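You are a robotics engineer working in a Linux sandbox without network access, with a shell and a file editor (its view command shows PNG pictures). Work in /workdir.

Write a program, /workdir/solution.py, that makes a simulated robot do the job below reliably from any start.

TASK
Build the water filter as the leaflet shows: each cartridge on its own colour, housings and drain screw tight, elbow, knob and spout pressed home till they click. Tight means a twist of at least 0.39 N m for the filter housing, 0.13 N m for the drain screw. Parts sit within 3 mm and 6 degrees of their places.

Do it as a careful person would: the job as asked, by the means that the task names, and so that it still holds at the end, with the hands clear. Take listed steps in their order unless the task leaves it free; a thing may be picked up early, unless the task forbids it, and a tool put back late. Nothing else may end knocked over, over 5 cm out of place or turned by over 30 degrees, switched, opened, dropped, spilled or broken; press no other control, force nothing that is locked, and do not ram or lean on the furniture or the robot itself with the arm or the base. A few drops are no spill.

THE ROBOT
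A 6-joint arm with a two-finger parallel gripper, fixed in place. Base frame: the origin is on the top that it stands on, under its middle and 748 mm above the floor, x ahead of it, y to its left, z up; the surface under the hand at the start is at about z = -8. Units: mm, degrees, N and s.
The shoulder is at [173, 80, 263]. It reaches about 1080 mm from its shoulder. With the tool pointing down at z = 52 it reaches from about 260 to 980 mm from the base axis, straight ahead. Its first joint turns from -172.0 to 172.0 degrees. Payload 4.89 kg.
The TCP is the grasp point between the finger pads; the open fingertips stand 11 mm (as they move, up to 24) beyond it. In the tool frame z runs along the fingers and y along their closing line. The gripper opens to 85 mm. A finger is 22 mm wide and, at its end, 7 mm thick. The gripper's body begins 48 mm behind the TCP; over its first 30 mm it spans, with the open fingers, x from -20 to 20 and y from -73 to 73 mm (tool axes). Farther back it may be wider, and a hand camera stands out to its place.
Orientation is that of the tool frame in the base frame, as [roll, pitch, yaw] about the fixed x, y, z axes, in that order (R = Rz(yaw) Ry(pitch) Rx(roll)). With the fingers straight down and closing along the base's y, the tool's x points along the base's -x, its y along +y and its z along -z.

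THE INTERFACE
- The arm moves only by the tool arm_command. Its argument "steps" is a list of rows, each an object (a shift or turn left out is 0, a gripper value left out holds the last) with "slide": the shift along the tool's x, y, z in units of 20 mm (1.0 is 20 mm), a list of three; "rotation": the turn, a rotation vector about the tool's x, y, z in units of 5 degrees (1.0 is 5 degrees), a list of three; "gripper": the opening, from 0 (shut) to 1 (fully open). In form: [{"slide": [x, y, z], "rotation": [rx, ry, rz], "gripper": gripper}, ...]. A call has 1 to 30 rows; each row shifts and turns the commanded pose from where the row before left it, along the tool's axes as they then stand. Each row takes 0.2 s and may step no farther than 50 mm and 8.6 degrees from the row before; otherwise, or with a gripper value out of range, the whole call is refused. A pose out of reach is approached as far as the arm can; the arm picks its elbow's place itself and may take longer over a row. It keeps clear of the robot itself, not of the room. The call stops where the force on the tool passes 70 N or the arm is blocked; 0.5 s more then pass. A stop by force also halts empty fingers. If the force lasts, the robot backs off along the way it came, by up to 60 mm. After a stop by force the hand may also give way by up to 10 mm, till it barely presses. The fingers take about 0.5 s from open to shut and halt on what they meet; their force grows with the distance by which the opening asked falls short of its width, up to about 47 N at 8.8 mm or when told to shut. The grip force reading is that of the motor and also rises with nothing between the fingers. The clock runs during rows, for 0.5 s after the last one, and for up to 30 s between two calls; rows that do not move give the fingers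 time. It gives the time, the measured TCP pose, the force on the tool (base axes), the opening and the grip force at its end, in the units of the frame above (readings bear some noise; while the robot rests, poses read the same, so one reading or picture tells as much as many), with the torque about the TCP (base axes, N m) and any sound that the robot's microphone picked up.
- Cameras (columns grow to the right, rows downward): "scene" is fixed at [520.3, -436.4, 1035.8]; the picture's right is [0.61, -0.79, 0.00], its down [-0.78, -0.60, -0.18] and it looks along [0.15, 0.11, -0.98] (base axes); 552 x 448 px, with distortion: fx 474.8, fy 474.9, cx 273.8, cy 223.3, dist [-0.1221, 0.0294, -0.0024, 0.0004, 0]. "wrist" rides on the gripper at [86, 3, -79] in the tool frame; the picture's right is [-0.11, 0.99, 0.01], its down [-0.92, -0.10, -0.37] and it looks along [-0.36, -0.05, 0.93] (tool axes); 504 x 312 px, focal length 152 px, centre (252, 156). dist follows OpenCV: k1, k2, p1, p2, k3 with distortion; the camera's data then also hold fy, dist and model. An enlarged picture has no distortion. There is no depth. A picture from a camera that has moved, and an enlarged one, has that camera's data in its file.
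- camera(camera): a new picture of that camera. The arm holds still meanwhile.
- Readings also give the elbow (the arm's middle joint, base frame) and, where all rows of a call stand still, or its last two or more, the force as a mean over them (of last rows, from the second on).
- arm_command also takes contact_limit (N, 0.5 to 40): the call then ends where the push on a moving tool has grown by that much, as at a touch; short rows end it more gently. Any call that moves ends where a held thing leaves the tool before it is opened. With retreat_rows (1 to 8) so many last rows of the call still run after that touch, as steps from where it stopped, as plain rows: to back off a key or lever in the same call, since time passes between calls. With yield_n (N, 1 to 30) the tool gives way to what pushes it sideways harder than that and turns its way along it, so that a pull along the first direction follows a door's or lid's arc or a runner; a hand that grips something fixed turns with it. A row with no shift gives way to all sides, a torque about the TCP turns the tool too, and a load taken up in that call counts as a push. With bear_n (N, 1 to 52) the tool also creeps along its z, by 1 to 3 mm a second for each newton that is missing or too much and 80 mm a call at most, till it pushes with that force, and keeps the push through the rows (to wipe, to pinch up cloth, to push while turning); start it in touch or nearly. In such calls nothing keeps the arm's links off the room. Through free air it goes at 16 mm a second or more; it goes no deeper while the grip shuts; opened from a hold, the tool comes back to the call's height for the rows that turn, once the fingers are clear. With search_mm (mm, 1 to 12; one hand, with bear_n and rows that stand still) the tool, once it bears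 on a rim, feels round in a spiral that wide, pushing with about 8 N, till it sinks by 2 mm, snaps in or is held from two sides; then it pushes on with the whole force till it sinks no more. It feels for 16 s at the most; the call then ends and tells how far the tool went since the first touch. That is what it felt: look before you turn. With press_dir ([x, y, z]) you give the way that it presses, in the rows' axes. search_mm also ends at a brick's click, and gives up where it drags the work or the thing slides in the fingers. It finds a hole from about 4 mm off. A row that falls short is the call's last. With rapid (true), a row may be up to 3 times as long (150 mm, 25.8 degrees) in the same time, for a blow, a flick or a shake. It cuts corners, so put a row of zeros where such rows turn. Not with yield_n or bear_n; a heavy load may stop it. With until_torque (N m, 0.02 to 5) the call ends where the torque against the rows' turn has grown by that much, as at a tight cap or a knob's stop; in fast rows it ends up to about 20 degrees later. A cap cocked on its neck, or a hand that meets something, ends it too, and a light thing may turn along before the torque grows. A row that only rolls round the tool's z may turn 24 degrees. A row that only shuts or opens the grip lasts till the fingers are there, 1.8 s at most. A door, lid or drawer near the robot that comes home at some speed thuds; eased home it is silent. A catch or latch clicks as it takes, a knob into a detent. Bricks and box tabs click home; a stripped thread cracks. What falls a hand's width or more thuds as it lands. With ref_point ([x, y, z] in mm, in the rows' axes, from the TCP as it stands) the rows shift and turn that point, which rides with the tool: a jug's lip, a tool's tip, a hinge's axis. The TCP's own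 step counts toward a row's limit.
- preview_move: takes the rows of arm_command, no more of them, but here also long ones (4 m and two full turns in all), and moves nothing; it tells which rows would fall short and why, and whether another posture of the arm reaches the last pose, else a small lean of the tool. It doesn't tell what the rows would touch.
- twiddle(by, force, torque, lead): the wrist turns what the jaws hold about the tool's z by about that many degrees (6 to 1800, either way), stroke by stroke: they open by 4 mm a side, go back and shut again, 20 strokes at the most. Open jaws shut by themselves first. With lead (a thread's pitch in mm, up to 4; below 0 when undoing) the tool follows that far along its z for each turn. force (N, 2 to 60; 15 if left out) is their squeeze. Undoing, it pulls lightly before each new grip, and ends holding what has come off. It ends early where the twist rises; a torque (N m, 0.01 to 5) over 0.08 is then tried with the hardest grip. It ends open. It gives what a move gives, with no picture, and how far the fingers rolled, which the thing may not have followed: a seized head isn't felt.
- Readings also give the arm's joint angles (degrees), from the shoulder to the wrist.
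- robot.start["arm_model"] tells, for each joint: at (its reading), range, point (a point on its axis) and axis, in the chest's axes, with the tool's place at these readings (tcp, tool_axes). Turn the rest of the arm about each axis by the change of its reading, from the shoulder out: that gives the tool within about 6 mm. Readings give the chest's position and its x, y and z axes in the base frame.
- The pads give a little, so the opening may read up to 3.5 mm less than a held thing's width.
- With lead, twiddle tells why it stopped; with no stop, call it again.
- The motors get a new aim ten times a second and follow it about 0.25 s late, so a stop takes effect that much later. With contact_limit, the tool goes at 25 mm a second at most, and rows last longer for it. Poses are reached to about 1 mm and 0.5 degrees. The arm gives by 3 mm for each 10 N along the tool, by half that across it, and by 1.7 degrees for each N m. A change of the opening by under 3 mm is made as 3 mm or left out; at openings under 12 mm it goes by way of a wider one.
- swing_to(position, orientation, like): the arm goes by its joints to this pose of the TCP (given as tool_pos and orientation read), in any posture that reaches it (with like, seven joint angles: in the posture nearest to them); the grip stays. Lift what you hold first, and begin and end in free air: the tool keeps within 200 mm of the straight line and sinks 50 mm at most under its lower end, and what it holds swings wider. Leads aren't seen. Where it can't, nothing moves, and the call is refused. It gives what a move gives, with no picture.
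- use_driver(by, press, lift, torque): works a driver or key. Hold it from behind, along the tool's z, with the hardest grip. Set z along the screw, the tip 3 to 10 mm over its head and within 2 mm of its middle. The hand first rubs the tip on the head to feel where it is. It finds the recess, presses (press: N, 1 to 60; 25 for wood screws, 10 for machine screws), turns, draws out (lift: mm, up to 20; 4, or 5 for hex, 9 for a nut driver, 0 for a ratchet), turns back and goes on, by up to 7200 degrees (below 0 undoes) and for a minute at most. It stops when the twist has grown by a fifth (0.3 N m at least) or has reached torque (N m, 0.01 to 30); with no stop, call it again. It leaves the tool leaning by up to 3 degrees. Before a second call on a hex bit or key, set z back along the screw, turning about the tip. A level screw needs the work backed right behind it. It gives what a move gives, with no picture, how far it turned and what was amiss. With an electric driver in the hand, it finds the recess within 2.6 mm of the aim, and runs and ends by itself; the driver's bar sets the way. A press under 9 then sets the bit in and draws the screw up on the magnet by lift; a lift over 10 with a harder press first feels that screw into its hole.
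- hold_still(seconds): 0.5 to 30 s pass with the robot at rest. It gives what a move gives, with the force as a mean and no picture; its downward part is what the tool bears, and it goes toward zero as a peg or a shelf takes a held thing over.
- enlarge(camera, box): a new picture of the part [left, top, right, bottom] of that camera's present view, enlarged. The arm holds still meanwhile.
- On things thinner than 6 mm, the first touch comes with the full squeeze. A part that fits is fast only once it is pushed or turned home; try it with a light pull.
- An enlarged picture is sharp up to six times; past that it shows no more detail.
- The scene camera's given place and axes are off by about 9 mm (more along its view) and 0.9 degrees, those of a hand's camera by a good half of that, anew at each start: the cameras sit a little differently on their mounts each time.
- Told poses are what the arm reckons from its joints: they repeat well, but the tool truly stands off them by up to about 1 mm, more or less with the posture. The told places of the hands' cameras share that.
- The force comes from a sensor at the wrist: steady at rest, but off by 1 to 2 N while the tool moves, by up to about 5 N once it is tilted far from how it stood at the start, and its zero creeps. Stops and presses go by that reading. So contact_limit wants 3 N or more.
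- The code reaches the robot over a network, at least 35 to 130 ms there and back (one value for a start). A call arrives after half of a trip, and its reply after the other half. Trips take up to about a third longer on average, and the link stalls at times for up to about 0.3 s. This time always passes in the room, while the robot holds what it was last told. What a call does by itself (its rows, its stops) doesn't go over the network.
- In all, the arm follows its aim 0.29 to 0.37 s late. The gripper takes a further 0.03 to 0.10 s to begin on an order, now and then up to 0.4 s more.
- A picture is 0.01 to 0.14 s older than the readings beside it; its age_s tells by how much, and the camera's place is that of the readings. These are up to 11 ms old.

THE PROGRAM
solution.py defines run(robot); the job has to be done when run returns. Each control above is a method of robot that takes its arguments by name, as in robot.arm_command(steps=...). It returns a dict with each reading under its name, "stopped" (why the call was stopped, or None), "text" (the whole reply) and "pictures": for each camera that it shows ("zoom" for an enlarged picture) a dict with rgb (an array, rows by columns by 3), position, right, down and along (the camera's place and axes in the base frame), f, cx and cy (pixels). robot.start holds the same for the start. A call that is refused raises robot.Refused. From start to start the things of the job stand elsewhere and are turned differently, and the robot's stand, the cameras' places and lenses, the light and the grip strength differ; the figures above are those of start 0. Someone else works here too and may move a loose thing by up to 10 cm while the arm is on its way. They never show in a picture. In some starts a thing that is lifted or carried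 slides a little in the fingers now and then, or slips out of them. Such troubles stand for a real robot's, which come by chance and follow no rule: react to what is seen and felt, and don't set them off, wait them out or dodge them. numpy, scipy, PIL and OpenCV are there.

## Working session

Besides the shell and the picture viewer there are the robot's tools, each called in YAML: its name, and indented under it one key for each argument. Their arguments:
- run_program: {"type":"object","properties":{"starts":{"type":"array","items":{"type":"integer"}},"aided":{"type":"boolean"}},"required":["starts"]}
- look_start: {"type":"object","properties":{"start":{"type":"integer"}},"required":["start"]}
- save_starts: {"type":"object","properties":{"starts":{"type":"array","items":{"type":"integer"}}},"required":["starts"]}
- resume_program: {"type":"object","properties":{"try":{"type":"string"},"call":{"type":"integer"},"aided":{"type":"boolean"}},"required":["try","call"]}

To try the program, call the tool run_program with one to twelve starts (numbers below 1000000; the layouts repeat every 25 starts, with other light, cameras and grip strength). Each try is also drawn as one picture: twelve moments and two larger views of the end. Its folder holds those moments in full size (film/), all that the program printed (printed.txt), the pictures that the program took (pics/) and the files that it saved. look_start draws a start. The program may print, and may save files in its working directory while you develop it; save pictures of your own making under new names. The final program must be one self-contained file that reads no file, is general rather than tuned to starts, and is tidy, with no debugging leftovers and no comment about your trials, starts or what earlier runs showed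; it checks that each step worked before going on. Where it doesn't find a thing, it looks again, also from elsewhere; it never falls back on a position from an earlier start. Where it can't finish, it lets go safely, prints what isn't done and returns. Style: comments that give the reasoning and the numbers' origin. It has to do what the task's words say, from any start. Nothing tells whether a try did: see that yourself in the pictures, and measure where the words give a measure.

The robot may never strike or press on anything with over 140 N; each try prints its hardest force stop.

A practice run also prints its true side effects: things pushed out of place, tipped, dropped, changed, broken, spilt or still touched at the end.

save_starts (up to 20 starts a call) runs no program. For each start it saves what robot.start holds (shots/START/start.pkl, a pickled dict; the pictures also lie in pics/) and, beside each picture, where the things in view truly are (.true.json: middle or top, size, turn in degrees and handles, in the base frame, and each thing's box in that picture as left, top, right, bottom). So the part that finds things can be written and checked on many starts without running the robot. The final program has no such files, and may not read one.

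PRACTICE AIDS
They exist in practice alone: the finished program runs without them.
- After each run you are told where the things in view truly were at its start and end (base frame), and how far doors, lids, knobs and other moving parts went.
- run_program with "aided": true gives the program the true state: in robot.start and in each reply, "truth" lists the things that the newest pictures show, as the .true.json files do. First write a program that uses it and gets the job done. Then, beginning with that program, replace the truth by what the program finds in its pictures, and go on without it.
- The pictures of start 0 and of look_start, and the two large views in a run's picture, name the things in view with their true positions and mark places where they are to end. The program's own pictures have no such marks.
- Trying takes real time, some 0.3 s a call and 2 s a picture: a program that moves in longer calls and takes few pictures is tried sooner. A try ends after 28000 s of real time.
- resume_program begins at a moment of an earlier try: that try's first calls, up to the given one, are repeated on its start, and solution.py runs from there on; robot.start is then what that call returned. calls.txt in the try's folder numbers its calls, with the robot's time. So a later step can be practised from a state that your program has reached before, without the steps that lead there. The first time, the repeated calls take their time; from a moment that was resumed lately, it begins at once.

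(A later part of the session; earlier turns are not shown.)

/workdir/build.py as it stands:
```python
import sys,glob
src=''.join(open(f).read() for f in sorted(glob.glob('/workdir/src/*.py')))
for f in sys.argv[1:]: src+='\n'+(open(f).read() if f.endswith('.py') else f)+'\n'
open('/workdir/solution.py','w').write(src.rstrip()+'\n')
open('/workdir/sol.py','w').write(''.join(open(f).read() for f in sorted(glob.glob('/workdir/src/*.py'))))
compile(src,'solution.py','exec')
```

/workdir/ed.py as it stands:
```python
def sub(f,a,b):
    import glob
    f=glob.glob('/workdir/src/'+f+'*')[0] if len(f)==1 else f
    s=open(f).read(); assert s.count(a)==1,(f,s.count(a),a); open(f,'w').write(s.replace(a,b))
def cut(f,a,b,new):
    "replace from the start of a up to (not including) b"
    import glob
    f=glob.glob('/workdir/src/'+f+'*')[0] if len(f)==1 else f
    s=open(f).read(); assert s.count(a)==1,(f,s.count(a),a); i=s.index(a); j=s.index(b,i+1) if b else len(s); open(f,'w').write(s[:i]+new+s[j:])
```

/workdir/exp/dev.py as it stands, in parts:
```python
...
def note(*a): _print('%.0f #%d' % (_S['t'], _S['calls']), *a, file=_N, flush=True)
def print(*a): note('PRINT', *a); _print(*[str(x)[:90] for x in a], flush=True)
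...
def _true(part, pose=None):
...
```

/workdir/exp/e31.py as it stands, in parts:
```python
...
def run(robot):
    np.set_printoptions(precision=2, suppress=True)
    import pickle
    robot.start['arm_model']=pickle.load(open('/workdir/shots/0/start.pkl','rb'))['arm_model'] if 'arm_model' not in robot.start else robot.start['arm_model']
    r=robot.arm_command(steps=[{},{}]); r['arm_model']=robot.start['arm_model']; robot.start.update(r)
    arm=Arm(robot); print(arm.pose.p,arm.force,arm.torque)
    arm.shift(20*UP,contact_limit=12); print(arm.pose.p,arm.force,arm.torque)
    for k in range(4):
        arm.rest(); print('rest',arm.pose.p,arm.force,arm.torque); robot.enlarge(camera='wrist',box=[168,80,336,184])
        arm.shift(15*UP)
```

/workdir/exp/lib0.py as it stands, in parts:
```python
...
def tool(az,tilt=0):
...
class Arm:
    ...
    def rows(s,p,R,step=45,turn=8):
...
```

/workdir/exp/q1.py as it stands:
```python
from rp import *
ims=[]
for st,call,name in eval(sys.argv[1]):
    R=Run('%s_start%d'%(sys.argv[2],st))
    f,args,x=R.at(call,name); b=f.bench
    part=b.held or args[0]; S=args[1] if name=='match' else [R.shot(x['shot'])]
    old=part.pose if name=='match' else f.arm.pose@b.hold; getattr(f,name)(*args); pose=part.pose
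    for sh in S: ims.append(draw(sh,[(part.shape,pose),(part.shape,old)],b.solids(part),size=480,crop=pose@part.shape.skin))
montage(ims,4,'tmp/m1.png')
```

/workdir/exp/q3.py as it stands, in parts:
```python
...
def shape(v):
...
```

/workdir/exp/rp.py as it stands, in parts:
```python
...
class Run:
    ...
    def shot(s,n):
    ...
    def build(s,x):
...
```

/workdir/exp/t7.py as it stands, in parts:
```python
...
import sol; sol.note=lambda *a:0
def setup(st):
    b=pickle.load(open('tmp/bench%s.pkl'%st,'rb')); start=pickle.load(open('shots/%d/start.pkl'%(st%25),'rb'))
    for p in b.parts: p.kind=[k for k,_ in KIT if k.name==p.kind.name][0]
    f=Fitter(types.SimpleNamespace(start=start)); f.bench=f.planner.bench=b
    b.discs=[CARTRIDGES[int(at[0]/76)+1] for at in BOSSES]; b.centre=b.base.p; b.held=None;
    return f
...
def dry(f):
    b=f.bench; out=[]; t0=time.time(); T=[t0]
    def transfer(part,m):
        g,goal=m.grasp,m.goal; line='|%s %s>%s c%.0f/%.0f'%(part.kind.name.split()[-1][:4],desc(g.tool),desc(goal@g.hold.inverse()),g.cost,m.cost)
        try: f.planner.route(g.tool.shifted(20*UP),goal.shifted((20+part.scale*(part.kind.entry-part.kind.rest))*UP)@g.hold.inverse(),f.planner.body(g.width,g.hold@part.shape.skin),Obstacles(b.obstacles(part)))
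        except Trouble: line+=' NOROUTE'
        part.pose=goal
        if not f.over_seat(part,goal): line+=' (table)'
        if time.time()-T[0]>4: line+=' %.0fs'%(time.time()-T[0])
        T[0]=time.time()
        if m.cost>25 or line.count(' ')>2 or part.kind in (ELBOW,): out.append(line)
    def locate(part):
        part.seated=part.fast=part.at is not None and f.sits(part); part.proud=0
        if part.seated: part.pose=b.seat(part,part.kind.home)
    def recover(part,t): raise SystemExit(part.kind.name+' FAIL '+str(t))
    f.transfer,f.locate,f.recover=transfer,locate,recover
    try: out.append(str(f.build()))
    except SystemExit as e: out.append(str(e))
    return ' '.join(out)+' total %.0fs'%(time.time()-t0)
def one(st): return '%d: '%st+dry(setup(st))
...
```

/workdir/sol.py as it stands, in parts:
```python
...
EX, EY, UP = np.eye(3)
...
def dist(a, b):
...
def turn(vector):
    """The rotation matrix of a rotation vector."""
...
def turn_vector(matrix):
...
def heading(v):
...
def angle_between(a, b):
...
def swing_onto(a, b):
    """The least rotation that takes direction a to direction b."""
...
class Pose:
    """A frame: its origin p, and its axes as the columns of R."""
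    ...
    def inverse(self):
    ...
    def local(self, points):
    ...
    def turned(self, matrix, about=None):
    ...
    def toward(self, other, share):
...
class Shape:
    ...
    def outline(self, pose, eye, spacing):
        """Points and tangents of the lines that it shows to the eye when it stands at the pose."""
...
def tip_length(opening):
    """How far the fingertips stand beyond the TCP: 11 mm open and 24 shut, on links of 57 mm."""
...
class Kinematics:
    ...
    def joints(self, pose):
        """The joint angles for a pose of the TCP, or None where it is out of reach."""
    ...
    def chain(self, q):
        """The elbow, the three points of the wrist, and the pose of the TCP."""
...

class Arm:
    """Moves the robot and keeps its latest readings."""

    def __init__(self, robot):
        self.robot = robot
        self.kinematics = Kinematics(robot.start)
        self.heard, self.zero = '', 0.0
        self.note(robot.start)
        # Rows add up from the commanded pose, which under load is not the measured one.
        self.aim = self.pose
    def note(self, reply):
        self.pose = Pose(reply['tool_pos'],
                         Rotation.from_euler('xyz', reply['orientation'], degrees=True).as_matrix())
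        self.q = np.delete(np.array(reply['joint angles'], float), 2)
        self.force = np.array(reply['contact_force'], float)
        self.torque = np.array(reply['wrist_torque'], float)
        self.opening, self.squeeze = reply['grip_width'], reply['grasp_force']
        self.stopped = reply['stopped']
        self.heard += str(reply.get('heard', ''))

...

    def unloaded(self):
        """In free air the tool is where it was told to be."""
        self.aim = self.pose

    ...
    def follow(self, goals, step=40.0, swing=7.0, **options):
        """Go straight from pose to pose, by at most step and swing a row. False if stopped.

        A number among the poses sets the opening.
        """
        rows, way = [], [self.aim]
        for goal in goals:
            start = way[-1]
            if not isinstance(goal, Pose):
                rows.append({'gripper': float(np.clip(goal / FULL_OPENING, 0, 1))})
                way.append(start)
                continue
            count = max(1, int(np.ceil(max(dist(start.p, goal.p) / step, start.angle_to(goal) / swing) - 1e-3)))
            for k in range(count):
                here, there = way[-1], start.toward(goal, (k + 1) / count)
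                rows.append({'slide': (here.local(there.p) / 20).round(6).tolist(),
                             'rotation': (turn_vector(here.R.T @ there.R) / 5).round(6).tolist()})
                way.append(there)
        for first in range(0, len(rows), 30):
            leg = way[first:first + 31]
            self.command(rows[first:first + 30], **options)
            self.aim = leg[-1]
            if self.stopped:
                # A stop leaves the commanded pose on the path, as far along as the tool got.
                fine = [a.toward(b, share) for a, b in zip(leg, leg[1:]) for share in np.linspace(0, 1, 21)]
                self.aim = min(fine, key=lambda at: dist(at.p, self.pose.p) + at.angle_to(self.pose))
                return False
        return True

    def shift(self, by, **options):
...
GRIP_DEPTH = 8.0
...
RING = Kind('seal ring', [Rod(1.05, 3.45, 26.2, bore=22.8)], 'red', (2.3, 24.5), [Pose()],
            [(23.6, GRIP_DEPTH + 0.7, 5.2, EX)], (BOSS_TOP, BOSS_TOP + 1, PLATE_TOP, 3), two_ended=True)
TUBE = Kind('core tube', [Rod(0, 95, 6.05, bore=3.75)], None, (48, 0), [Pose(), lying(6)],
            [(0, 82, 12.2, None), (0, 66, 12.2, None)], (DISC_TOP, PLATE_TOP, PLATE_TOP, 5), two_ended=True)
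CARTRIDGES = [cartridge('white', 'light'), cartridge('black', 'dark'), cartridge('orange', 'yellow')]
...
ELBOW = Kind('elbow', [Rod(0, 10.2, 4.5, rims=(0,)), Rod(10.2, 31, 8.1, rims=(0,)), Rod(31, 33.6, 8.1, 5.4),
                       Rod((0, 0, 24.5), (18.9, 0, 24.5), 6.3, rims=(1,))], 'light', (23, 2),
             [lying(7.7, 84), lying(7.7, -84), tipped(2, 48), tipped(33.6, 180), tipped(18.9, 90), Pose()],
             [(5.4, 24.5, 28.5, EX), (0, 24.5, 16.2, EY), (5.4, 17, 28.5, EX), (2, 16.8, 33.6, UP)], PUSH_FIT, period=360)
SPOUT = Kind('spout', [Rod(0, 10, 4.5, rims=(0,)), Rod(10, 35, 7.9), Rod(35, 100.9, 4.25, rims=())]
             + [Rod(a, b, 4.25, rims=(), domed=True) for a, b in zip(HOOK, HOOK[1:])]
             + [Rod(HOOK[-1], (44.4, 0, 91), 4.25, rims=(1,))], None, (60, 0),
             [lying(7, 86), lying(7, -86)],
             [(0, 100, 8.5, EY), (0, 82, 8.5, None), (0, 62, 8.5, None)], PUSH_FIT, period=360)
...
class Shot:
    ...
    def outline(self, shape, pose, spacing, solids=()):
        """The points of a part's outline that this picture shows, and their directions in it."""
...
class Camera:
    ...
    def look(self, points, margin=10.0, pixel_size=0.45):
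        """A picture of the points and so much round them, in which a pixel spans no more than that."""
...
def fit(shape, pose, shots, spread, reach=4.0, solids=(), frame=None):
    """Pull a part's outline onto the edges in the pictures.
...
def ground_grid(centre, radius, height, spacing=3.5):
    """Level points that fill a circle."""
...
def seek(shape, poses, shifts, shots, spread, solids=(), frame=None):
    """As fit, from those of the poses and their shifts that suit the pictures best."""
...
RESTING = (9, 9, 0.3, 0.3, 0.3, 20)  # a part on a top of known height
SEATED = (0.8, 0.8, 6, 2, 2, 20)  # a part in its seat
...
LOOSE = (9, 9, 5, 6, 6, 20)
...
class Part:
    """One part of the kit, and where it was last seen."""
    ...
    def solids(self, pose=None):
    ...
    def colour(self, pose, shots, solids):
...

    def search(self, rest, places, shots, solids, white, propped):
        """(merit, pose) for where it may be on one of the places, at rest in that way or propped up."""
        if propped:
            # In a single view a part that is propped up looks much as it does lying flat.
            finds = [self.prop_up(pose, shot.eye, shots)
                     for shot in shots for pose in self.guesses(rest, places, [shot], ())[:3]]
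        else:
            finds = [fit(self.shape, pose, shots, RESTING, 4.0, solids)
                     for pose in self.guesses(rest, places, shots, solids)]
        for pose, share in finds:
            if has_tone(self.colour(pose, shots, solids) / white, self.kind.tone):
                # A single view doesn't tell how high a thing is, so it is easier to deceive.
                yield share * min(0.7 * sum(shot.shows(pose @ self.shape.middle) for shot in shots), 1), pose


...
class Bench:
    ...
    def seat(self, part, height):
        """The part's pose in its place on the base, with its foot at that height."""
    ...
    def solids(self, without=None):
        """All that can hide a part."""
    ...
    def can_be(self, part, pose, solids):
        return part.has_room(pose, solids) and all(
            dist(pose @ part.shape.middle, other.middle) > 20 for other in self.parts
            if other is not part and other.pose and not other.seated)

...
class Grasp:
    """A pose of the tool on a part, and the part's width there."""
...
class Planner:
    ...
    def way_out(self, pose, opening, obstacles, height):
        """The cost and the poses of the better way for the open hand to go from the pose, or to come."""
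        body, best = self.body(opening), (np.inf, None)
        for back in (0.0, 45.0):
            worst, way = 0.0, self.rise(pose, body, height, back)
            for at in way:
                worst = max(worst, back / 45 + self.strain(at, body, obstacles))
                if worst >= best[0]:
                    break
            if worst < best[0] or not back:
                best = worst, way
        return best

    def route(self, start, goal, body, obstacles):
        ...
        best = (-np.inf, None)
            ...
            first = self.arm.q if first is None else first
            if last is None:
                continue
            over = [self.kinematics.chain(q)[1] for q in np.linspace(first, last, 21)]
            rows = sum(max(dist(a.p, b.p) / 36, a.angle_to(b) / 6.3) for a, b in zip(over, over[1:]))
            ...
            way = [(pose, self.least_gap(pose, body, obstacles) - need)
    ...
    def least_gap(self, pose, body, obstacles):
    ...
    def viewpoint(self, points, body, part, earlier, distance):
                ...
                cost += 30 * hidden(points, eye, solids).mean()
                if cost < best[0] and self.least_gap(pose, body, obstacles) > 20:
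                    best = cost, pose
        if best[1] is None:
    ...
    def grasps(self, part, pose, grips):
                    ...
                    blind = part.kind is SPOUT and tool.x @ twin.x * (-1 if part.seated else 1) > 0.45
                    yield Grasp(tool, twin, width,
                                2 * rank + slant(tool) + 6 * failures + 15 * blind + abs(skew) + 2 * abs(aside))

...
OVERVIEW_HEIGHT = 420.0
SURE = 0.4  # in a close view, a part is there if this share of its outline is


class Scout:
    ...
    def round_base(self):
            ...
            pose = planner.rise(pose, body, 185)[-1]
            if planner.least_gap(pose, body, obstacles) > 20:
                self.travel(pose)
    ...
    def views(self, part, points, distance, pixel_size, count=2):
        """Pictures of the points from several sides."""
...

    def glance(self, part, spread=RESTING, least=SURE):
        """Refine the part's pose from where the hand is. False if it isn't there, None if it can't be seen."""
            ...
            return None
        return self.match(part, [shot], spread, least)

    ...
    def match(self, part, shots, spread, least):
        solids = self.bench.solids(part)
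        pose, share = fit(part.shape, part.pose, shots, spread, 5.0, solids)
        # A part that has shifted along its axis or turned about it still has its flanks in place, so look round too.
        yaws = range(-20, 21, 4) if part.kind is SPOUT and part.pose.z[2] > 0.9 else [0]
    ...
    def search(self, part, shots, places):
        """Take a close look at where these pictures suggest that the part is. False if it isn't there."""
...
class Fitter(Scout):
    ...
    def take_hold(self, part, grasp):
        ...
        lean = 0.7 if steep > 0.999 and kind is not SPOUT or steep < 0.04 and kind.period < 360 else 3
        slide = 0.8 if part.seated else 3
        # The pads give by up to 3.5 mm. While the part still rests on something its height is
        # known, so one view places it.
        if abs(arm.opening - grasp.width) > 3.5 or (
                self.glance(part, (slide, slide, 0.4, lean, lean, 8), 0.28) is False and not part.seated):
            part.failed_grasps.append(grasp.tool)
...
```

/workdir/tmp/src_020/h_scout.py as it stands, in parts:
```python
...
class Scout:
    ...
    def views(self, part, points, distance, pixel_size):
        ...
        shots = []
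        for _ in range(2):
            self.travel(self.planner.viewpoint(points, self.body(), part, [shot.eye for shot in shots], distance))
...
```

View /workdir/tmp/m1.png

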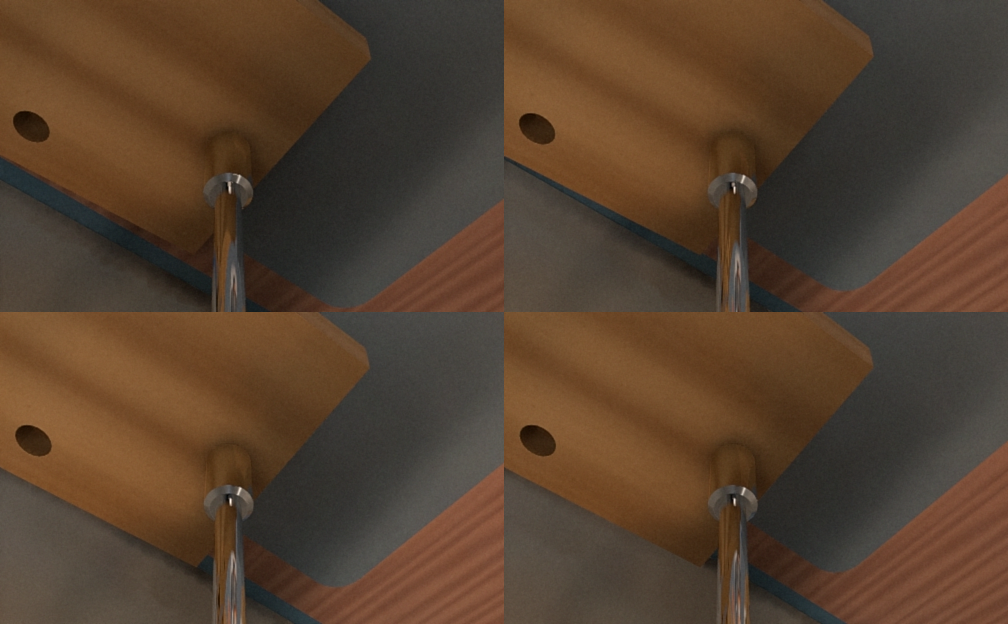

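```bash
cd /workdir && python3 - <<'EOF'
s=open('exp/e31.py').read()
s=s.replace("    arm.shift(20*UP,contact","    arm.follow([arm.aim.turned(swing_onto([5.6,-0.3,56.7],UP),np.array([823.6,-277.7,5.0]))]); print(arm.pose.p,arm.force,arm.torque)\n    arm.shift(20*UP,contact").replace('range(4)','range(2)')
open('exp/e31.py','w').write(s)
EOF
python3 build.py exp/e31.py; cat exp/r1.py
```

```text
"replay all match/sight_base/sight_hold calls of runs; print shares by kind"
from rp import *
import collections
for name in sys.argv[1:]:
    R=Run(name); out=collections.defaultdict(list)
    for x in R.states:
        if x['name'] not in ('match','sight_base','sight_hold'): continue
        try: f,args,_=R.build(x)
        except Exception as e: print('skip',x['name'],e); continue
        L=[]; sol.note=lambda *a:L.append(a)
        f.views=None
        try: getattr(f,x['name'])(*args)
        except Exception as e: L.append(('ERR',str(e)))
        for a in L:
            if a[0]=='  match': out[a[1].split()[-1]+' '+{RESTING:'rest',SEATED:'seated',LOOSE:'loose'}.get(args[2],'grip')].append(a[3][2:]+('r' if any('rival' in b[0] for b in L) else ''))
            elif a[0].startswith('  base'): out['base'].append(a[0].split()[-1][2:])
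            elif a[0].startswith('  in hand'): out['hand '+f.bench.held.kind.name.split()[-1]].append('/'.join(v[2:] for v in a[0].split()[2:4]))
            elif a[0]=='ERR': out['ERR'].append(x['name']+a[1][:30])
    for k in sorted(out): print(name,k,' '.join(out[k]))
```

resume_program:
  try: "024_start218"
  call: 705
  aided: true

```text
start 218: the program ran to its end; ended at 1232 s after 9 calls; force stops 0; side effects: wf spout is still touched; picture: runs/028_start218/film.png
truly, at the start (base frame, mm): filter base middle [587.0, -109.0, 22.0], turned -38.0 degrees; seal ring middle [405.0, -142.0, 14.0], turned 124.0 degrees; core tube middle [700.0, -446.0, 54.0], turned -134.0 degrees; sediment cartridge middle [347.0, -3.0, 43.0], turned -64.0 degrees; seal ring middle [480.0, -200.0, 14.0], turned 131.0 degrees; core tube middle [750.0, -400.0, 54.0], turned 137.0 degrees; carbon cartridge middle [617.0, 9.0, 43.0], turned 17.0 degrees; seal ring middle [553.0, -257.0, 14.0], turned 161.0 degrees; core tube middle [800.0, -353.0, 54.0], turned 105.0 degrees; resin cartridge middle [387.0, 121.0, 43.0], turned 94.0 degrees; filter housing middle [367.0, -233.0, 26.0], turned -56.0 degrees; filter housing middle [461.0, 55.0, 26.0], turned -37.0 degrees; filter housing middle [344.0, 206.0, 26.0], turned -28.0 degrees; inlet elbow middle [793.0, -158.0, 6.0], turned -35.0 degrees; drain screw middle [515.0, -371.0, 11.0], turned 88.0 degrees; flow knob middle [807.0, -421.0, 13.0], turned -168.0 degrees
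truly, at the end (base frame, mm): filter base middle [582.0, -105.0, 22.0], turned -38.0 degrees; sediment cartridge middle [532.0, -34.0, 84.0], turned -65.0 degrees; carbon cartridge middle [597.0, -85.0, 84.0], turned -8.0 degrees; resin cartridge middle [662.0, -137.0, 84.0], turned 68.0 degrees; filter housing middle [663.0, -137.0, 93.0], turned 9.0 degrees; filter housing middle [598.0, -85.0, 93.0], turned -125.0 degrees; filter housing middle [533.0, -34.0, 93.0], turned 159.0 degrees; inlet elbow middle [463.0, -67.0, 47.0], turned -38.0 degrees; drain screw middle [522.0, -114.0, 41.0], turned 32.0 degrees; filter spout middle [845.0, -279.0, 125.0], turned 87.0 degrees; filter parts block middle [749.0, -347.0, 7.0], turned -47.0 degrees; seal rest middle [480.0, -203.0, 5.0], turned -37.0 degrees; water filter leaflet middle [702.0, 140.0, 124.0], turned -43.0 degrees
[ 829.3 -278.1  129.6] [-1.  -0.6  0.8] [ 0.02 -0.09  0.01]
[ 818.1 -277.3  128.8] [0.  0.3 0.2] [ 0.01  0.04 -0.01]
[ 817.1 -277.3  148.8] [ 0.1 -0.1 -0.6] [0.05 0.04 0.01]
rest [ 817.1 -277.3  148.9] [-0.1  0.  -1. ] [0.03 0.   0.  ]
rest [ 817.6 -277.6  164.2] [ 0.2 -0.1 -0.4] [0.02 0.08 0.03]
```

```bash
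cd /workdir && cat > tmp/e.py <<'EOF'
import sys; sys.path+=['.']
from ed import *
# arm: falling short, asking the robot
sub('b','''class Arm:
''','''def row(here, there):
    """The row of a command that leads from one pose to the other."""
    return {'slide': (here.local(there.p) / 20).round(6).tolist(),
            'rotation': (turn_vector(here.R.T @ there.R) / 5).round(6).tolist()}


class Arm:
''')
sub('b','''        self.stopped = reply['stopped']
''','''        self.stopped = reply['stopped'] or 'out of reach' in reply['text'] and 'the arm fell short'
''')
sub('b','''                here, there = way[-1], start.toward(goal, (k + 1) / count)
                rows.append({'slide': (here.local(there.p) / 20).round(6).tolist(),
                             'rotation': (turn_vector(here.R.T @ there.R) / 5).round(6).tolist()})
                way.append(there)
''','''                way.append(start.toward(goal, (k + 1) / count))
                rows.append(row(*way[-2:]))
''')
sub('b','''    def unloaded(self):''','''    def can_reach(self, pose):
        """Folded up or turned far round, the arm may meet the robot's body; the robot is asked about that."""
        q = self.kinematics.joints(pose)
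        if q is None or abs(q[0]) < 85 and q[2] < 135:
            return q is not None
        way = [self.kinematics.chain(joints)[1] for joints in np.linspace(self.q, q, 13)]
        return 'fall short' not in self.robot.preview_move(steps=list(map(row, way, way[1:])))['text']

    def unloaded(self):''')
sub('g','''            if worst < best[0] or not back:
                best = worst, way
        return best
''','''            if worst < best[0] or not back:
                best = worst, way
        return best if best[0] < np.inf and all(map(self.arm.can_reach, (pose, best[1][-1]))) else (np.inf, best[1])
''')
sub('g','''            if last is None:
                continue
''','''            if not self.arm.can_reach(down[0]):
                continue
''')
sub('g','''self.least_gap(pose, body, obstacles) > 20:
                    best = cost, pose''','''self.least_gap(pose, body, obstacles) > 20 and self.arm.can_reach(pose):
                    best = cost, pose''')
sub('h','''planner.least_gap(pose, body, obstacles) > 20:''','''planner.least_gap(pose, body, obstacles) > 20 and self.arm.can_reach(pose):''')
sub('f','''other.pose and not other.seated)''','''other.pose and (other.kind is part.kind or not other.seated))''')
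EOF
python3 tmp/e.py; grep -n "\brow\b" src/*.py | grep -v '"""\|#'; grep -l "out of reach" runs/02[24]*/printed.txt
export OMP_NUM_THREADS=1 OPENBLAS_NUM_THREADS=1; python3 build.py exp/dev.py
cat > tmp/a.py <<'EOF'
import sys; sys.path+=['exp']
from rp import *
for name in sys.argv[1:]:
    R=Run(name); out=[]
    for x in R.states:
        if x['name']!='match' or x['parts'][x['args'][0][1]][0] not in('seal ring',): continue
        f,args,_=R.build(x); L=[]; sol.note=lambda *a:L.append(a); p=args[0]
        f.match(*args[:3],0.0); c=p.colour(p.pose,args[1],f.bench.solids(p))/f.bench.white
        out.append('%s%s/%.2f'%({RESTING:'r',SEATED:'s',LOOSE:'l'}.get(args[2],'g'),L[-1][3][2:],c[1]/c[0]))
    print(name,*out)
EOF
python3 tmp/a.py 024_start223 024_start211 024_start215 024_start216 024_start218 024_start219 024_start220 024_start221 022_start203 022_start210 022_start212 022_start213 022_start214 022_start217
```

```text
src/b_arm.py:119:def row(here, there):
src/b_arm.py:155:        return 'fall short' not in self.robot.preview_move(steps=list(map(row, way, way[1:])))['text']
src/b_arm.py:182:                rows.append(row(*way[-2:]))
src/d_vision.py:33:    strips = [joined([tile['rgb'].swapaxes(0, 1) for tile in row]).swapaxes(0, 1) for row in rows]
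src/d_vision.py:82:        free = np.uint8([np.all(row @ toward.T < grazing, axis=1) for row in self.rays(self.lattice(6))])
src/d_vision.py:302:    row = corner + np.outer(np.arange(0, size[0], spacing), EX)
src/d_vision.py:303:    return sample(image, np.float32([shot.project(row + y * EY) for y in np.arange(0, size[1], spacing)]))
src/g_plan.py:30:        return [(solid.distance(spheres[row, :3]) - spheres[row, 3]).min()
src/g_plan.py:31:                for solid, row in zip(self.solids, near) if row.any()]
src/i_job.py:390:        return [(row[boss], BOSSES[boss], 0) for row in ([RING] * 3, [TUBE] * 3, bench.discs, [HOUSING] * 3)
024_start223 r96/0.33 g94/0.28 s92/0.45 r96/0.31 g94/0.30 s91/0.46 r96/0.33 g94/0.29 s38/0.98 l39/0.98 l88/0.75 l85/0.48 l82/0.56 l68/0.38 l84/0.53
024_start211 r94/0.40 g92/0.37 s86/0.48 r97/0.41 g95/0.36 s90/0.47 r97/0.40 g95/0.37 s90/0.45
024_start215 r97/0.38 g93/0.39 s92/0.49 r95/0.44 g91/0.40 s90/0.56 r96/0.42 g92/0.41 s89/0.48
024_start216 r96/0.31 g91/0.30 s90/0.47 r95/0.34 g91/0.30 s86/0.52 r95/0.33 g94/0.32 s89/0.52
024_start218 r95/0.33 g95/0.35 s88/0.45 r96/0.37 g95/0.35 s91/0.47 r95/0.34 g95/0.34 s91/0.49
024_start219 r95/0.40 g91/0.38 s90/0.53 r94/0.42 g92/0.38 s89/0.53 r95/0.38 g92/0.39 s77/0.47
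024_start220 r97/0.33 g95/0.33 s76/0.37 s86/0.39 s93/0.47 r98/0.34 g96/0.33 s81/0.51 r97/0.32 g94/0.30 s93/0.44
024_start221 r97/0.32 g93/0.31 s92/0.46 r97/0.33 g95/0.32 s90/0.45 r96/0.32 g93/0.30 s90/0.43
022_start203 r96/0.35 g93/0.31 s87/0.54 r95/0.35 g93/0.33 s88/0.47 r94/0.37 g92/0.33 s76/0.40
022_start210 r94/0.31 g92/0.28 s89/0.47 r94/0.33 g95/0.32 s91/0.47 r95/0.31 l97/0.35 r95/0.32 g89/0.28 s92/0.47
022_start212 r96/0.37 g95/0.44 s91/0.60 r94/0.38 g93/0.42 s79/0.45 s92/0.57 r95/0.37 g93/0.42 s79/0.48 s93/0.46
022_start213 r95/0.36 g93/0.36 s87/0.55 r94/0.35 g92/0.36 s92/0.42 r94/0.39 g91/0.34 s92/0.54
022_start214 r97/0.37 g94/0.35 s87/0.43 r97/0.38 g94/0.34 s90/0.45 r97/0.36 g92/0.33 s84/0.48
022_start217 r94/0.33 g93/0.34 s86/0.57 r93/0.34 g93/0.32 s82/0.58 r94/0.34 g94/0.36 s91/0.53
```

```bash
cd /workdir && sed -i 's/^def row(here/def row_between(here/; s/map(row, way/map(row_between, way/; s/rows.append(row(\*/rows.append(row_between(*/' src/b_arm.py; python3 build.py exp/dev.py; export OMP_NUM_THREADS=1 OPENBLAS_NUM_THREADS=1
sed -i "s/types.SimpleNamespace(start=\(.*\))); b=f.bench/types.SimpleNamespace(preview_move=lambda **k:{'text':''},start=\1)); b=f.bench/" exp/rp.py; sed -i "s/types.SimpleNamespace(start=start)/types.SimpleNamespace(start=start,preview_move=pv)/; s/^def setup/N=[0]\ndef pv(**k): N[0]+=1; return {'text':''}\ndef setup/; s/' total %.0fs'%(time.time()-t0)/' total %.0fs previews %d'%(time.time()-t0,N[0])/; s/    b=f.bench; out=\[\]/    N[0]=0; b=f.bench; out=[]/" exp/t7.py
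cat > tmp/a.py <<'EOF'
import sys; sys.path+=['exp']
from rp import *
import collections
def one(name):
    R=Run(name); out=collections.defaultdict(list); L=[]; sol.note=lambda *a:L.append(a)
    for x in R.states:
        if x['name']=='match' and x['args'][2][1]==SEATED:
            f,args,_=R.build(x); p=args[0]; f.match(*args); w=L[-1][3][2:]
            f,args,_=R.build(x); p=args[0]; p.seated=True; f.match(*args); n=L[-1][3][2:]
            out[p.kind.name.split()[-1]+' there'].append(n+('(%s)'%w if w!=n else ''))
        if x['name']=='sight_base' and x['held'] is not None:
            f,args,_=R.build(x); b=f.bench; p=b.held; sh=R.shot(x['shot'])
            q=Part(p.kind,p.scale,b.seat(p,p.kind.home if p.kind is RING else p.kind.rest)); q.seated=True
            f.match(q,[sh],SEATED,0); out[p.kind.name.split()[-1]+' absent'].append(L[-1][3][2:])
            for o in b.parts:
                if o.seated and np.array_equal(o.at,p.at) and (o.kind is TUBE and p.kind in CARTRIDGES or o.kind in CARTRIDGES):
                    f.camera.look=lambda *a:sh; r=f.glance(o,SEATED,0); out[o.kind.name.split()[-1]+' under'].append('--' if r is None else L[-1][3][2:])
    return out
if __name__=='__main__':
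    from multiprocessing import Pool
    O=Pool(2).map(one,sys.argv[1:])
    for k in sorted({k for o in O for k in o}): print(k,' | '.join(' '.join(o[k]) for o in O))
EOF
time python3 tmp/a.py 024_start223 024_start211 024_start215 024_start216 024_start218 024_start219 024_start220 024_start221 022_start203 022_start210 022_start212 022_start213 022_start214 022_start217
```

```text
cartridge absent  | 16 36 11 19 | 35 54 41 | 20 28 35 | 46 24 59 | 30 35 10 | 01 26 21 | 16 18 25 | 33 36 22 | 33 22 14 | 06 14 37 | 09 23 30 | 20 41 15 | 33 46 53
cartridge there  | 88 72 88 | 76 75 82 | 86 68 85 | 79 74 85 | 80 65 82 | 83 73 86 | 78 75 84 | 87 67 82 | 79 76 84 | 81 75 86 | 83 81 80 | 79 83 75 | 84 77 83
cartridge under  | -- -- -- | 60 50 69 | 61 52 80 | 48 62 44 | 82 -- | 83 17 67 26 44 | 63 51 70 | 73 58 68 | 49 58 81 | 57 49 -- | 75 68 -- | 68 -- 81 65 | 60 37 62
elbow absent  | 36 39 | 31 20 47 | 25 27 | 20 19 35 |  | 23 19 | 28 18 | 10 24 52 | 31 35 | 33 25 | 28 22 | 42 37 | 20 07 48
elbow there  | 88 79 84 | 85 83 81 79 82 | 88 79 80 | 90 83 76 |  | 87 85 75 | 90 85 74 | 87 83 85 74 | 83 84 76 | 83 79 77 | 92 83 75 | 87 85 75 | 89 85 78 86
housing absent  | 23 00 00 | 46 12 19 | 33 09 30 | 41 39 61 | 09 00 | 20 21 33 24 32 | 44 41 38 | 17 23 15 | 66 33 45 | 32 15 69 | 37 15 00 | 22 55 25 45 | 46 61 38
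housing there  | 60 56 56 60 58 60 | 57 61 62 62 63 | 64 57 60 55 61 55 | 57 63 51 67 66 59 | 61 55 50 58 | 65 62 61 63 40(60) 63 | 66 60 56 60 57 63 | 56 52 61 57 56 58 | 58 63 65 59 63 64 | 68 53 63 59 61 59 | 66 53 60 60 63 60 | 65 61 60 64 68 60 | 61 64 60 61 71 65
knob absent  | 29 | 18 | 27 | 09 |  | 27 | 15 | 17 | 11 | 28 | 18 | 17 | 23
knob there  | 77 74 | 72 75 | 72 75 | 75 77 |  | 93 79 | 72 72 | 85 79 | 72 78 | 79 77 | 72 75 | 74 76 | 82 81
ring absent 58 44 | 52 42 46 | 53 55 46 | 61 64 50 | 54 45 51 | 58 55 56 | 61 62 61 | 55 45 46 | 44 44 57 | 58 50 59 | 66 55 54 | 61 51 52 | 49 37 41 | 58 48 52
ring there 92 91 38 | 86 90 90 | 92 90 89 | 90 86 89 | 88 91 91 | 90 89 77 | 76 86 93 81 93 | 92 90 90 | 87 88 76 | 89 91 92 | 91 79 92 79 93 | 87 92 92 | 87 90 84 | 86 82 91
screw absent  | 35 | 20 | 14 | 29 |  | 38 | 29 | 26 | 20 | 18 | 25 | 17 | 20
screw there  | 77 81 | 71 77 | 74 80 | 72 67 |  | 79 83 | 83 81 | 78 82 | 70 82 | 78 78 | 83 80 | 71 78 | 75 81
spout absent  | 37 29 30 24 48 | 38 | 34 | 40 45 13 |  | 31 | 52 | 35 | 40 | 46 | 42 | 35 | 43
spout there  | 17(29) 75(74) 71 72 | 64 79 | 67 71 | 18 36(55) |  | 65 43 | 71 77 | 60 51 | 74 72 | 73 66 | 59 66 | 64 69 | 65 64
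tube absent  | 38 47 56 | 45 26 59 | 19 35 42 | 41 18 46 | 32 29 35 | 37 30 55 | 45 44 44 | 41 47 44 | 49 30 50 | 30 33 40 | 39 34 52 | 32 41 42 | 36 33 54
tube there  | 60 62 61 | 71 68 70 | 63 52 59 | 67 59 65 | 72 67 58 | 75 65 64 | 68 57 64 | 70 62 61 | 67 63 68 | 70 70 68 | 67 68 70 | 61 62 69 | 74 68 68
tube under  | -- -- 61 21 | -- -- -- | -- -- -- | -- -- -- | 59 31 -- | -- -- -- | -- -- -- | -- -- -- | -- -- -- | -- -- -- | -- -- -- | -- -- -- | -- -- --
real	0m36.531s
user	1m5.441s
sys	0m0.885s
```

```bash
cd /workdir && export OMP_NUM_THREADS=1 OPENBLAS_NUM_THREADS=1; cat runs/02[24]*/notes.txt | grep " match " | awk '{k=$4; if($5=="ring"||$5=="tube"||$5=="cartridge"||$5=="screw"){k=$5;n=$6;s=$7}else{n=$5;s=$6}; a[k" "n]=a[k" "n]" "substr(s,3)} END{for(k in a)print k":"a[k]}' | python3 -c "
import sys
for l in sorted(sys.stdin): k,v=l.split(':'); print(k,*sorted(v.split())[:22])"
cat > tmp/a.py <<'EOF'
import sys; sys.path+=['exp']
from rp import *
import collections
# how square and centred do post-grip fits come out?
def one(name):
    R=Run(name); out=collections.defaultdict(list); L=[]; sol.note=lambda *a:L.append(a)
    for x in R.states:
        if x['name']=='match' and x['args'][3][1]==0.28:
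            f,args,_=R.build(x); p=args[0]; T=f.arm.pose; h0=T.inverse()@p.pose; f.match(*args); h=T.inverse()@p.pose
            pad=h0.local((tip_length(f.arm.opening)-9)*UP)
            if p.kind is ELBOW: out['elbow'].append('[w%.0f x %.0f>%.0f y %.0f>%.0f z %.0f>%.0f d%.1f]'%(f.arm.opening/p.scale,*np.degrees(np.arcsin(np.c_[h0.R[1],h.R[1]].ravel())),(h@pad)[1]))
            elif p.kind is not RING:
                ax=lambda h:(h@(pad*UP))[1]
                out[p.kind.name.split()[-1]].append('%.1f>%.1f/%.0f'%(ax(h0),ax(h),57*h.z[1]))
    return out
if __name__=='__main__':
    from multiprocessing import Pool
    O=Pool(2).map(one,sys.argv[1:])
    for k in sorted({k for o in O for k in o}): print(k,' | '.join(' '.join(o[k]) for o in O))
EOF
python3 tmp/a.py 024_start211 024_start215 024_start216 024_start218 024_start219 024_start220 024_start221
```

```text
cartridge 1 54 56 61 63 65 65 65 67 67 68 70 70 72 72 73 73 73 73 74 74 74 75
cartridge 2 18 32 53 80 86
elbow 1 50 56 60 65 68 69 69 70 70 70 70 71 71 71 71 72 72 73 73 73 73 73
elbow 2 12 14 18 20 23 23 24 65 70 72 72 73 74 74 74 74 74 74 75 75 76 76
housing 1 11 41 46 47 47 47 48 48 48 49 49 49 49 49 49 49 50 50 51 51 51 51
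housing 2 03 10 18 47 50 52 53 53 54 54 54 54 54 55 55 55 55 56 56 56 57 58
knob 1 35 53 54 61 63 65 67 68 69 69 69 70 71 71 71 71 72 72 72 72 72 73
knob 2 55 92
ring 1 38 76 76 77 78 79 81 82 84 84 86 86 86 86 86 87 88 88 88 89 89 89
ring 2 39 68 82 84 85 88 97
screw 1 46 52 57 58 61 65 67 67 67 68 68 68 69 70 70 70 70 71 71 72 72 72
screw 2 65 68 69 70 70
spout 1 18 24 29 32 36 42 43 44 44 45 45 46 46 47 51 51 52 54 54 54 55 57
spout 2 09 11 11 12 12 13 13 14 14 15 16 16 16 17 17 17 17 18 18 18 18 18
tube 1 45 46 47 51 52 52 52 53 53 55 55 55 55 55 56 56 56 56 56 57 57 57
cartridge -0.0>-0.1/-0 -0.3>-0.3/0 0.1>-0.1/-0 -0.1>-6.2/-6 | 0.1>-0.4/0 -0.1>-0.3/-0 -0.1>-0.4/-0 | -0.2>0.0/0 -0.3>-0.1/-0 0.8>-0.4/-1 | 0.2>0.1/-0 -0.1>0.0/0 -0.1>-0.0/0 | -0.1>-0.1/0 0.4>-0.4/-1 0.2>0.1/-0 0.2>0.2/-0 | -0.0>0.5/-0 -0.4>0.2/-0 -0.2>0.4/0 | 0.1>0.3/-0 -0.2>0.1/-0 0.4>0.2/-1
elbow [w29 x -84>-86 y 6>4 z 0>0 d2.3] [w30 x -84>-85 y 6>5 z 0>0 d2.1] [w15 x 0>0 y -90>-90 z 0>0 d-0.1] | [w29 x 84>84 y -6>-6 z 0>-0 d-2.3] [w15 x -0>0 y 90>90 z 0>0 d-0.1] [w29 x 90>89 y -0>1 z -0>-0 d-0.7] [w29 x -89>-90 y -0>0 z -1>0 d0.2] | [w30 x -84>-85 y 6>4 z 0>1 d1.5] [w30 x -84>-85 y 6>5 z -0>-0 d1.7] [w16 x -0>0 y -90>-89 z 0>0 d0.4] | [w29 x -84>-85 y 6>5 z 0>0 d2.0] [w15 x 0>-0 y -90>-90 z 0>-0 d0.3] |  | [w29 x 84>86 y -6>-4 z 0>0 d-1.6] [w29 x 84>84 y -6>-6 z 0>-0 d-1.3] [w29 x -83>-84 y -7>-6 z -0>-0 d2.4] [w34 x -0>0 y -0>0 z 89>90 d-0.1] [w29 x -84>-84 y 6>6 z -0>0 d1.8] [w16 x -0>-1 y -90>-89 z 0>0 d0.6] | [w30 x -85>-85 y 5>5 z -0>0 d2.3] [w15 x -0>-0 y -90>-90 z 0>-0 d-0.1]
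housing -0.0>0.2/0 0.1>-1.1/3 0.1>-0.2/-0 0.0>-1.6/0 | -0.2>-0.5/-0 0.5>-0.8/-1 -0.4>-1.1/-0 | -0.1>-0.3/-0 0.5>0.1/-0 -0.2>0.3/0 | 0.3>0.3/-0 -0.2>0.6/-0 0.0>0.4/-0 -0.2>0.1/0 0.1>0.5/-0 0.4>0.0/0 | -0.2>0.1/0 -0.1>-0.3/0 | 0.3>0.5/0 0.1>0.3/0 1.1>0.1/-1 | -0.3>0.3/0 0.5>-0.1/0 0.3>-0.3/-0 -0.1>0.6/0
knob 0.4>0.0/0 | 0.5>-0.3/-0 | -0.2>-0.4/0 | 0.8>0.2/0 |  | 0.2>0.2/-0 | -0.1>0.1/0
screw -0.3>-0.2/0 | -0.5>-0.8/-0 -0.5>-1.1/-1 | -0.1>-0.3/0 | -0.1>0.6/-0 |  | -0.0>0.4/0 | 0.2>-0.1/-0
spout -0.0>-0.6/-0 -0.0>-1.9/-3 0.6>0.4/1 0.4>0.3/-0 | 0.4>-0.5/-1 0.0>0.5/0 | -0.5>-0.1/0 0.1>-1.3/-1 | -0.2>-0.1/0 -0.2>-0.7/-2 |  | 0.1>0.5/0 0.4>1.4/0 | -0.1>0.3/-0 0.2>1.1/1
tube 0.2>0.3/-0 0.1>-0.0/-0 -0.2>0.2/-0 | 0.1>-0.3/-0 0.5>-0.3/-0 0.2>-0.5/-0 | -0.1>-0.0/-0 0.0>-0.1/0 0.1>-0.4/-0 | -0.4>0.2/-0 0.2>0.3/-0 0.2>0.4/-0 | 0.2>0.0/0 0.0>0.0/-0 0.5>0.2/-0 | -0.2>0.4/-0 -0.2>0.3/0 0.4>0.6/-0 | 0.2>0.3/-0 -0.0>0.4/0 0.1>0.0/-0
```

```bash
cd /workdir && cat > tmp/e.py <<'EOF'
import sys; sys.path+=['.']
from ed import *
sub('h','''SURE = 0.4  # in a close view, a part is there if this share of its outline is
''','''SURE = 0.4  # in a close view, a part is there if this share of its outline is
SURER = 0.5  # the same for the rings, which show plainly, and which the bosses resemble
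''')
cut('h','    def glance(','    def search(','''    def glance(self, part, spread=RESTING, least=SURE, frame=None):
        """Refine the part's pose from where the hand is. False if it isn't there, None if it can't be seen."""
        shot = self.camera.look(part.pose @ part.shape.skin)
        in_view = shot.outline(part.shape, part.pose, 3, self.bench.solids(part))[0]
        if len(in_view) < 0.35 * len(part.shape.outline(part.pose, shot.eye, 3)[0]):
            note('  hidden', part.kind.name)  # DEV
            return None
        return self.match(part, [shot], spread, least, frame)

    def inspect(self, part):
        """The same, but more freely and from two sides."""
        return self.match(part, self.views(part, part.pose @ part.shape.skin, 230, 0.45), LOOSE, SURE)

    def match(self, part, shots, spread, least, frame=None):
        solids = self.bench.solids(part)
        pose, share = fit(part.shape, part.pose, shots, spread, 5.0, solids, frame)
        # A part that has shifted along its axis or turned about it still has its flanks in place, so look round too.
        turns = [UP * yaw for yaw in range(-20, 21, 4) if not yaw or part.kind is SPOUT and part.pose.z[2] > 0.9]
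        if spread is LOOSE and 0.15 < abs(part.pose.z[2]) < 0.98:
            turns = ground_grid((0, 0), 12, 0, 4) @ part.pose.R.T
        shifts = ground_grid((0, 0), 14.4, 0, 1.2)
        shifts = shifts[np.linalg.norm(shifts / spread[:3], axis=1) < 4] @ (frame or Pose()).R.T
        other, rival = seek(part.shape, [part.pose.turned(turn(by), part.pose @ (part.shape.middle * UP)) for by in turns],
                            shifts, shots, spread, solids, frame)
        if rival > share + (0.05 if dist(other.p, pose.p) > 5 else 0.15):
            note('  rival %.2f %.2f' % (share, rival), other.p - pose.p)  # DEV
            pose, share = other, rival
        note('  match', part.kind.name, len(shots), '%.2f' % share, pose @ part.shape.middle - part.middle, '%.1f' % angle_between(pose.z, part.pose.z), _true(part, pose))  # DEV
        there = bool(share > (SURER if part.kind is RING else least))
        if there:
            part.pose = pose
        return there

''')
sub('g','''                    yield Grasp(tool, twin, width,
''','''                    # The jaws set a round part square between them.
                    square = swing_onto(twin.z, twin.z - (twin.z @ tool.y) * tool.y * (closing is None))
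                    yield Grasp(tool, twin.turned(square, point), width,
''')
sub('i','''        slide = 0.8 if part.seated else 3
''','''        spread = (0.8 if part.seated else 3.5, 0.8, 0.4, lean, lean, 8)
        between = Pose(arm.pose @ ((tip_length(arm.opening) - GRIP_DEPTH) * UP), turn(UP * (heading(arm.pose.y) - 90)))
''')
sub('i','''self.glance(part, (slide, slide, 0.4, lean, lean, 8), 0.28) is False''','''self.glance(part, spread, 0.28, between) is False''')
EOF
python3 tmp/e.py; python3 build.py exp/dev.py; export OMP_NUM_THREADS=1 OPENBLAS_NUM_THREADS=1
cat > tmp/a.py <<'EOF'
import sys; sys.path+=['exp']
from rp import *
import collections,re
# post-grip fits: old vs new vs truth
def one(name):
    R=Run(name); out=collections.defaultdict(list); L=[]; sol.note=lambda *a:L.append(a)
    N=open(R.d+'/notes.txt').read()
    for x in R.states:
        if x['name']=='match' and x['args'][3][1]==0.28:
            f,args,_=R.build(x); p=args[0]; T=f.arm.pose; m0=p.middle
            m=re.search(r'#%d   match \D+ 1 (\S+) \[([^\]]*)\] (\S+) (?:TRUE\[([^\]]*)\])?'%x['call'],N); old=m0+np.array(m.group(2).split(),float)
            B=Pose(T@((tip_length(f.arm.opening)-8)*UP),turn(UP*(heading(T.y)-90)))
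            if p.kind.period==0 and p.kind is not RING: p.pose=p.pose.turned(swing_onto(p.pose.z,p.pose.z-(p.pose.z@T.y)*T.y),B.p)
            f.match(p,args[1],(0.8 if p.seated else 3.5,0.8)+args[2][2:],0.28,B)
            tr=old+np.array(m.group(4).split(),float) if m.group(4) else old
            if dist(old,p.middle)>0.5 or abs(float(m.group(1))-float(L[-1][3]))>0.04: out[p.kind.name.split()[-1]].append('#%d %s>%s d%.1f e%.1f>%.1f,'%(x['call'],m.group(1)[2:],L[-1][3][2:],dist(old,p.middle),dist(old,tr),dist(p.middle,tr)))
    return out
if __name__=='__main__':
    from multiprocessing import Pool
    O=Pool(2).map(one,sys.argv[1:])
    for k in sorted({k for o in O for k in o}): print(k,' | '.join(' '.join(o[k]) for o in O))
EOF
python3 tmp/a.py 024_start211 024_start215 024_start216 024_start218 024_start219 024_start220 024_start221 022_start203 022_start210 022_start212 022_start213 022_start214 022_start217
```

```text
cartridge #250 67>81 d4.4 e4.9>4.2, |  |  |  |  | #231 80>83 d0.7 e0.2>0.8, |  |  |  | #208 81>88 d0.7 e1.2>1.7, |  | #190 81>87 d0.3 e0.5>0.7, | 
elbow  | #569 72>77 d0.9 e2.4>2.4, | #568 74>79 d0.2 e1.7>1.6, |  |  | #649 83>75 d0.8 e2.3>2.2, |  |  |  |  |  | #604 60>69 d0.4 e1.7>1.9, | 
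housing #358 53>54 d2.5 e2.3>1.3, #408 56>51 d0.9 e2.5>2.0, #428 49>41 d2.3 e3.3>3.4, |  | #259 48>54 d0.6 e0.8>0.4, | #260 57>54 d0.9 e2.5>1.9, #395 48>42 d0.2 e1.9>1.9, | #351 59>67 d1.5 e5.8>7.2, |  |  |  |  |  | #307 59>58 d0.7 e1.5>1.1, #349 49>50 d0.5 e2.5>2.1, #367 68>67 d0.6 e5.7>5.1, | #308 49>41 d1.5 e1.2>2.1, #330 62>66 d0.2 e3.0>3.1, #382 65>61 d0.6 e3.2>2.6, | #338 60>58 d0.6 e0.9>0.6,
screw  | #428 46>54 d0.2 e1.3>1.3, |  | #461 58>66 d0.6 e0.8>0.4, |  |  |  |  |  |  | #413 61>66 d0.0 e0.9>0.9, | #446 68>63 d0.0 e0.6>0.6, | 
spout #739 77>73 d1.6 e2.9>1.5, #795 36>34 d14.7 e0.0>14.7, #851 45>45 d0.7 e0.0>0.7, | #728 51>49 d1.3 e0.0>1.3, | #685 44>41 d0.9 e0.0>0.9, | #759 47>46 d1.6 e0.0>1.6, |  | #875 44>50 d1.5 e0.0>1.5, | #673 51>49 d1.0 e0.0>1.0, | #675 71>57 d0.1 e0.0>0.1, #696 63>54 d0.9 e0.0>0.9, | #638 71>61 d0.2 e0.0>0.2, #658 60>43 d1.4 e0.0>1.4, | #702 60>59 d0.5 e0.0>0.5, #723 62>52 d5.8 e0.0>5.8, | #663 68>58 d0.3 e0.0>0.3, #686 64>54 d5.1 e0.0>5.1, | #690 74>66 d1.3 e0.0>1.3, #713 64>50 d2.5 e0.0>2.5, | #682 79>71 d0.4 e0.0>0.4, #701 69>57 d0.8 e0.0>0.8,
tube #159 72>78 d0.3 e4.1>3.9, | #166 62>58 d0.2 e0.6>0.6, | #172 55>50 d0.2 e0.2>0.3, |  |  | #169 66>73 d0.1 e1.3>1.3, |  | #173 45>54 d0.3 e1.4>1.4, | #157 63>58 d0.2 e0.8>0.7, | #148 58>51 d0.2 e1.9>1.8, #169 64>59 d0.1 e1.5>1.5, |  | #169 72>77 d1.2 e3.8>2.7, | 
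```

```bash
cd /workdir && cat > tmp/e.py <<'EOF'
import sys; sys.path+=['.']
from ed import *
sub('h','least=SURE, frame=None','least=SURE'); sub('h','spread, least, frame)','spread, least)'); sub('h','spread, least, frame=None)','spread, least)')
sub('h','5.0, solids, frame)\n        # A','5.0, solids)\n        # A')
sub('h','''        shifts = ground_grid((0, 0), 14.4, 0, 1.2)
        shifts = shifts[np.linalg.norm(shifts / spread[:3], axis=1) < 4] @ (frame or Pose()).R.T
        other, rival = seek(part.shape, [part.pose.turned(turn(by), part.pose @ (part.shape.middle * UP)) for by in turns],
                            shifts, shots, spread, solids, frame)
''','''        poses = [part.pose.turned(turn(by), part.pose @ (part.shape.middle * UP)) for by in turns]
        shifts = ground_grid((0, 0), 15 if spread[0] > 1 else 2.4, 0, 1.2)
        other, rival = seek(part.shape, poses, shifts, shots, spread, solids)
''')
sub('i','''        spread = (0.8 if part.seated else 3.5, 0.8, 0.4, lean, lean, 8)
        between = Pose(arm.pose @ ((tip_length(arm.opening) - GRIP_DEPTH) * UP), turn(UP * (heading(arm.pose.y) - 90)))
''','''        slide = 0.8 if part.seated else 3
''')
sub('i','''self.glance(part, spread, 0.28, between) is False''','''self.glance(part, (slide, slide, 0.4, lean, lean, 8), 0.28) is False''')
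EOF
python3 tmp/e.py; python3 build.py exp/dev.py; export OMP_NUM_THREADS=1 OPENBLAS_NUM_THREADS=1
sed -i 's/f.match(p,args\[1\],(0.8 if p.seated else 3.5,0.8)+args\[2\]\[2:\],0.28,B)/f.match(*args)/' tmp/a.py; cp tmp/a.py exp/r2.py
python3 tmp/a.py 024_start211 024_start215 024_start216 024_start218 024_start219 024_start220 024_start221 022_start203 022_start210 022_start212 022_start213 022_start214 022_start217; rm -f tmp/m1.png; python3 exp/q1.py "[(211,242,'match'),(218,785,'match'),(218,790,'match'),(218,803,'match')]" 024
```

```text
cartridge #250 67>80 d4.4 e4.9>4.2, |  |  |  |  |  |  |  |  |  |  | #190 81>87 d0.3 e0.5>0.7, | 
housing  |  |  | #395 48>43 d0.3 e1.9>1.8, |  |  |  |  |  |  |  |  | 
screw  |  |  |  |  |  |  |  |  |  | #413 61>66 d0.1 e0.9>1.0, |  | 
spout  |  |  |  |  |  |  | #675 71>58 d0.1 e0.0>0.1, #696 63>62 d0.8 e0.0>0.8, | #638 71>62 d0.4 e0.0>0.4, #658 60>62 d1.8 e0.0>1.8, | #702 60>59 d0.6 e0.0>0.6, #723 62>67 d0.3 e0.0>0.3, | #663 68>54 d0.2 e0.0>0.2, #686 64>70 d0.4 e0.0>0.4, | #690 74>66 d1.3 e0.0>1.3, #713 64>49 d6.2 e0.0>6.2, | #682 79>74 d0.4 e0.0>0.4, #701 69>67 d1.0 e0.0>1.0,
tube  |  |  |  |  | #150 55>66 d0.1 e1.0>1.1, |  | #135 55>51 d0.1 e1.1>1.1, | #157 63>58 d0.2 e0.8>1.0, |  |  | #169 72>75 d1.0 e3.8>2.9, | 
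  match white cartridge 2 0.53 [ 0.4 -0.6  0. ] 1.7 
  match spout 1 0.36 [ 1.8  0.2 -0.4] 1.2 
  match spout 2 0.33 [-0.  -1.4 -1. ] 1.1 
  match spout 2 0.51 [ 0.2  2.1 -2.5] 2.2 
```

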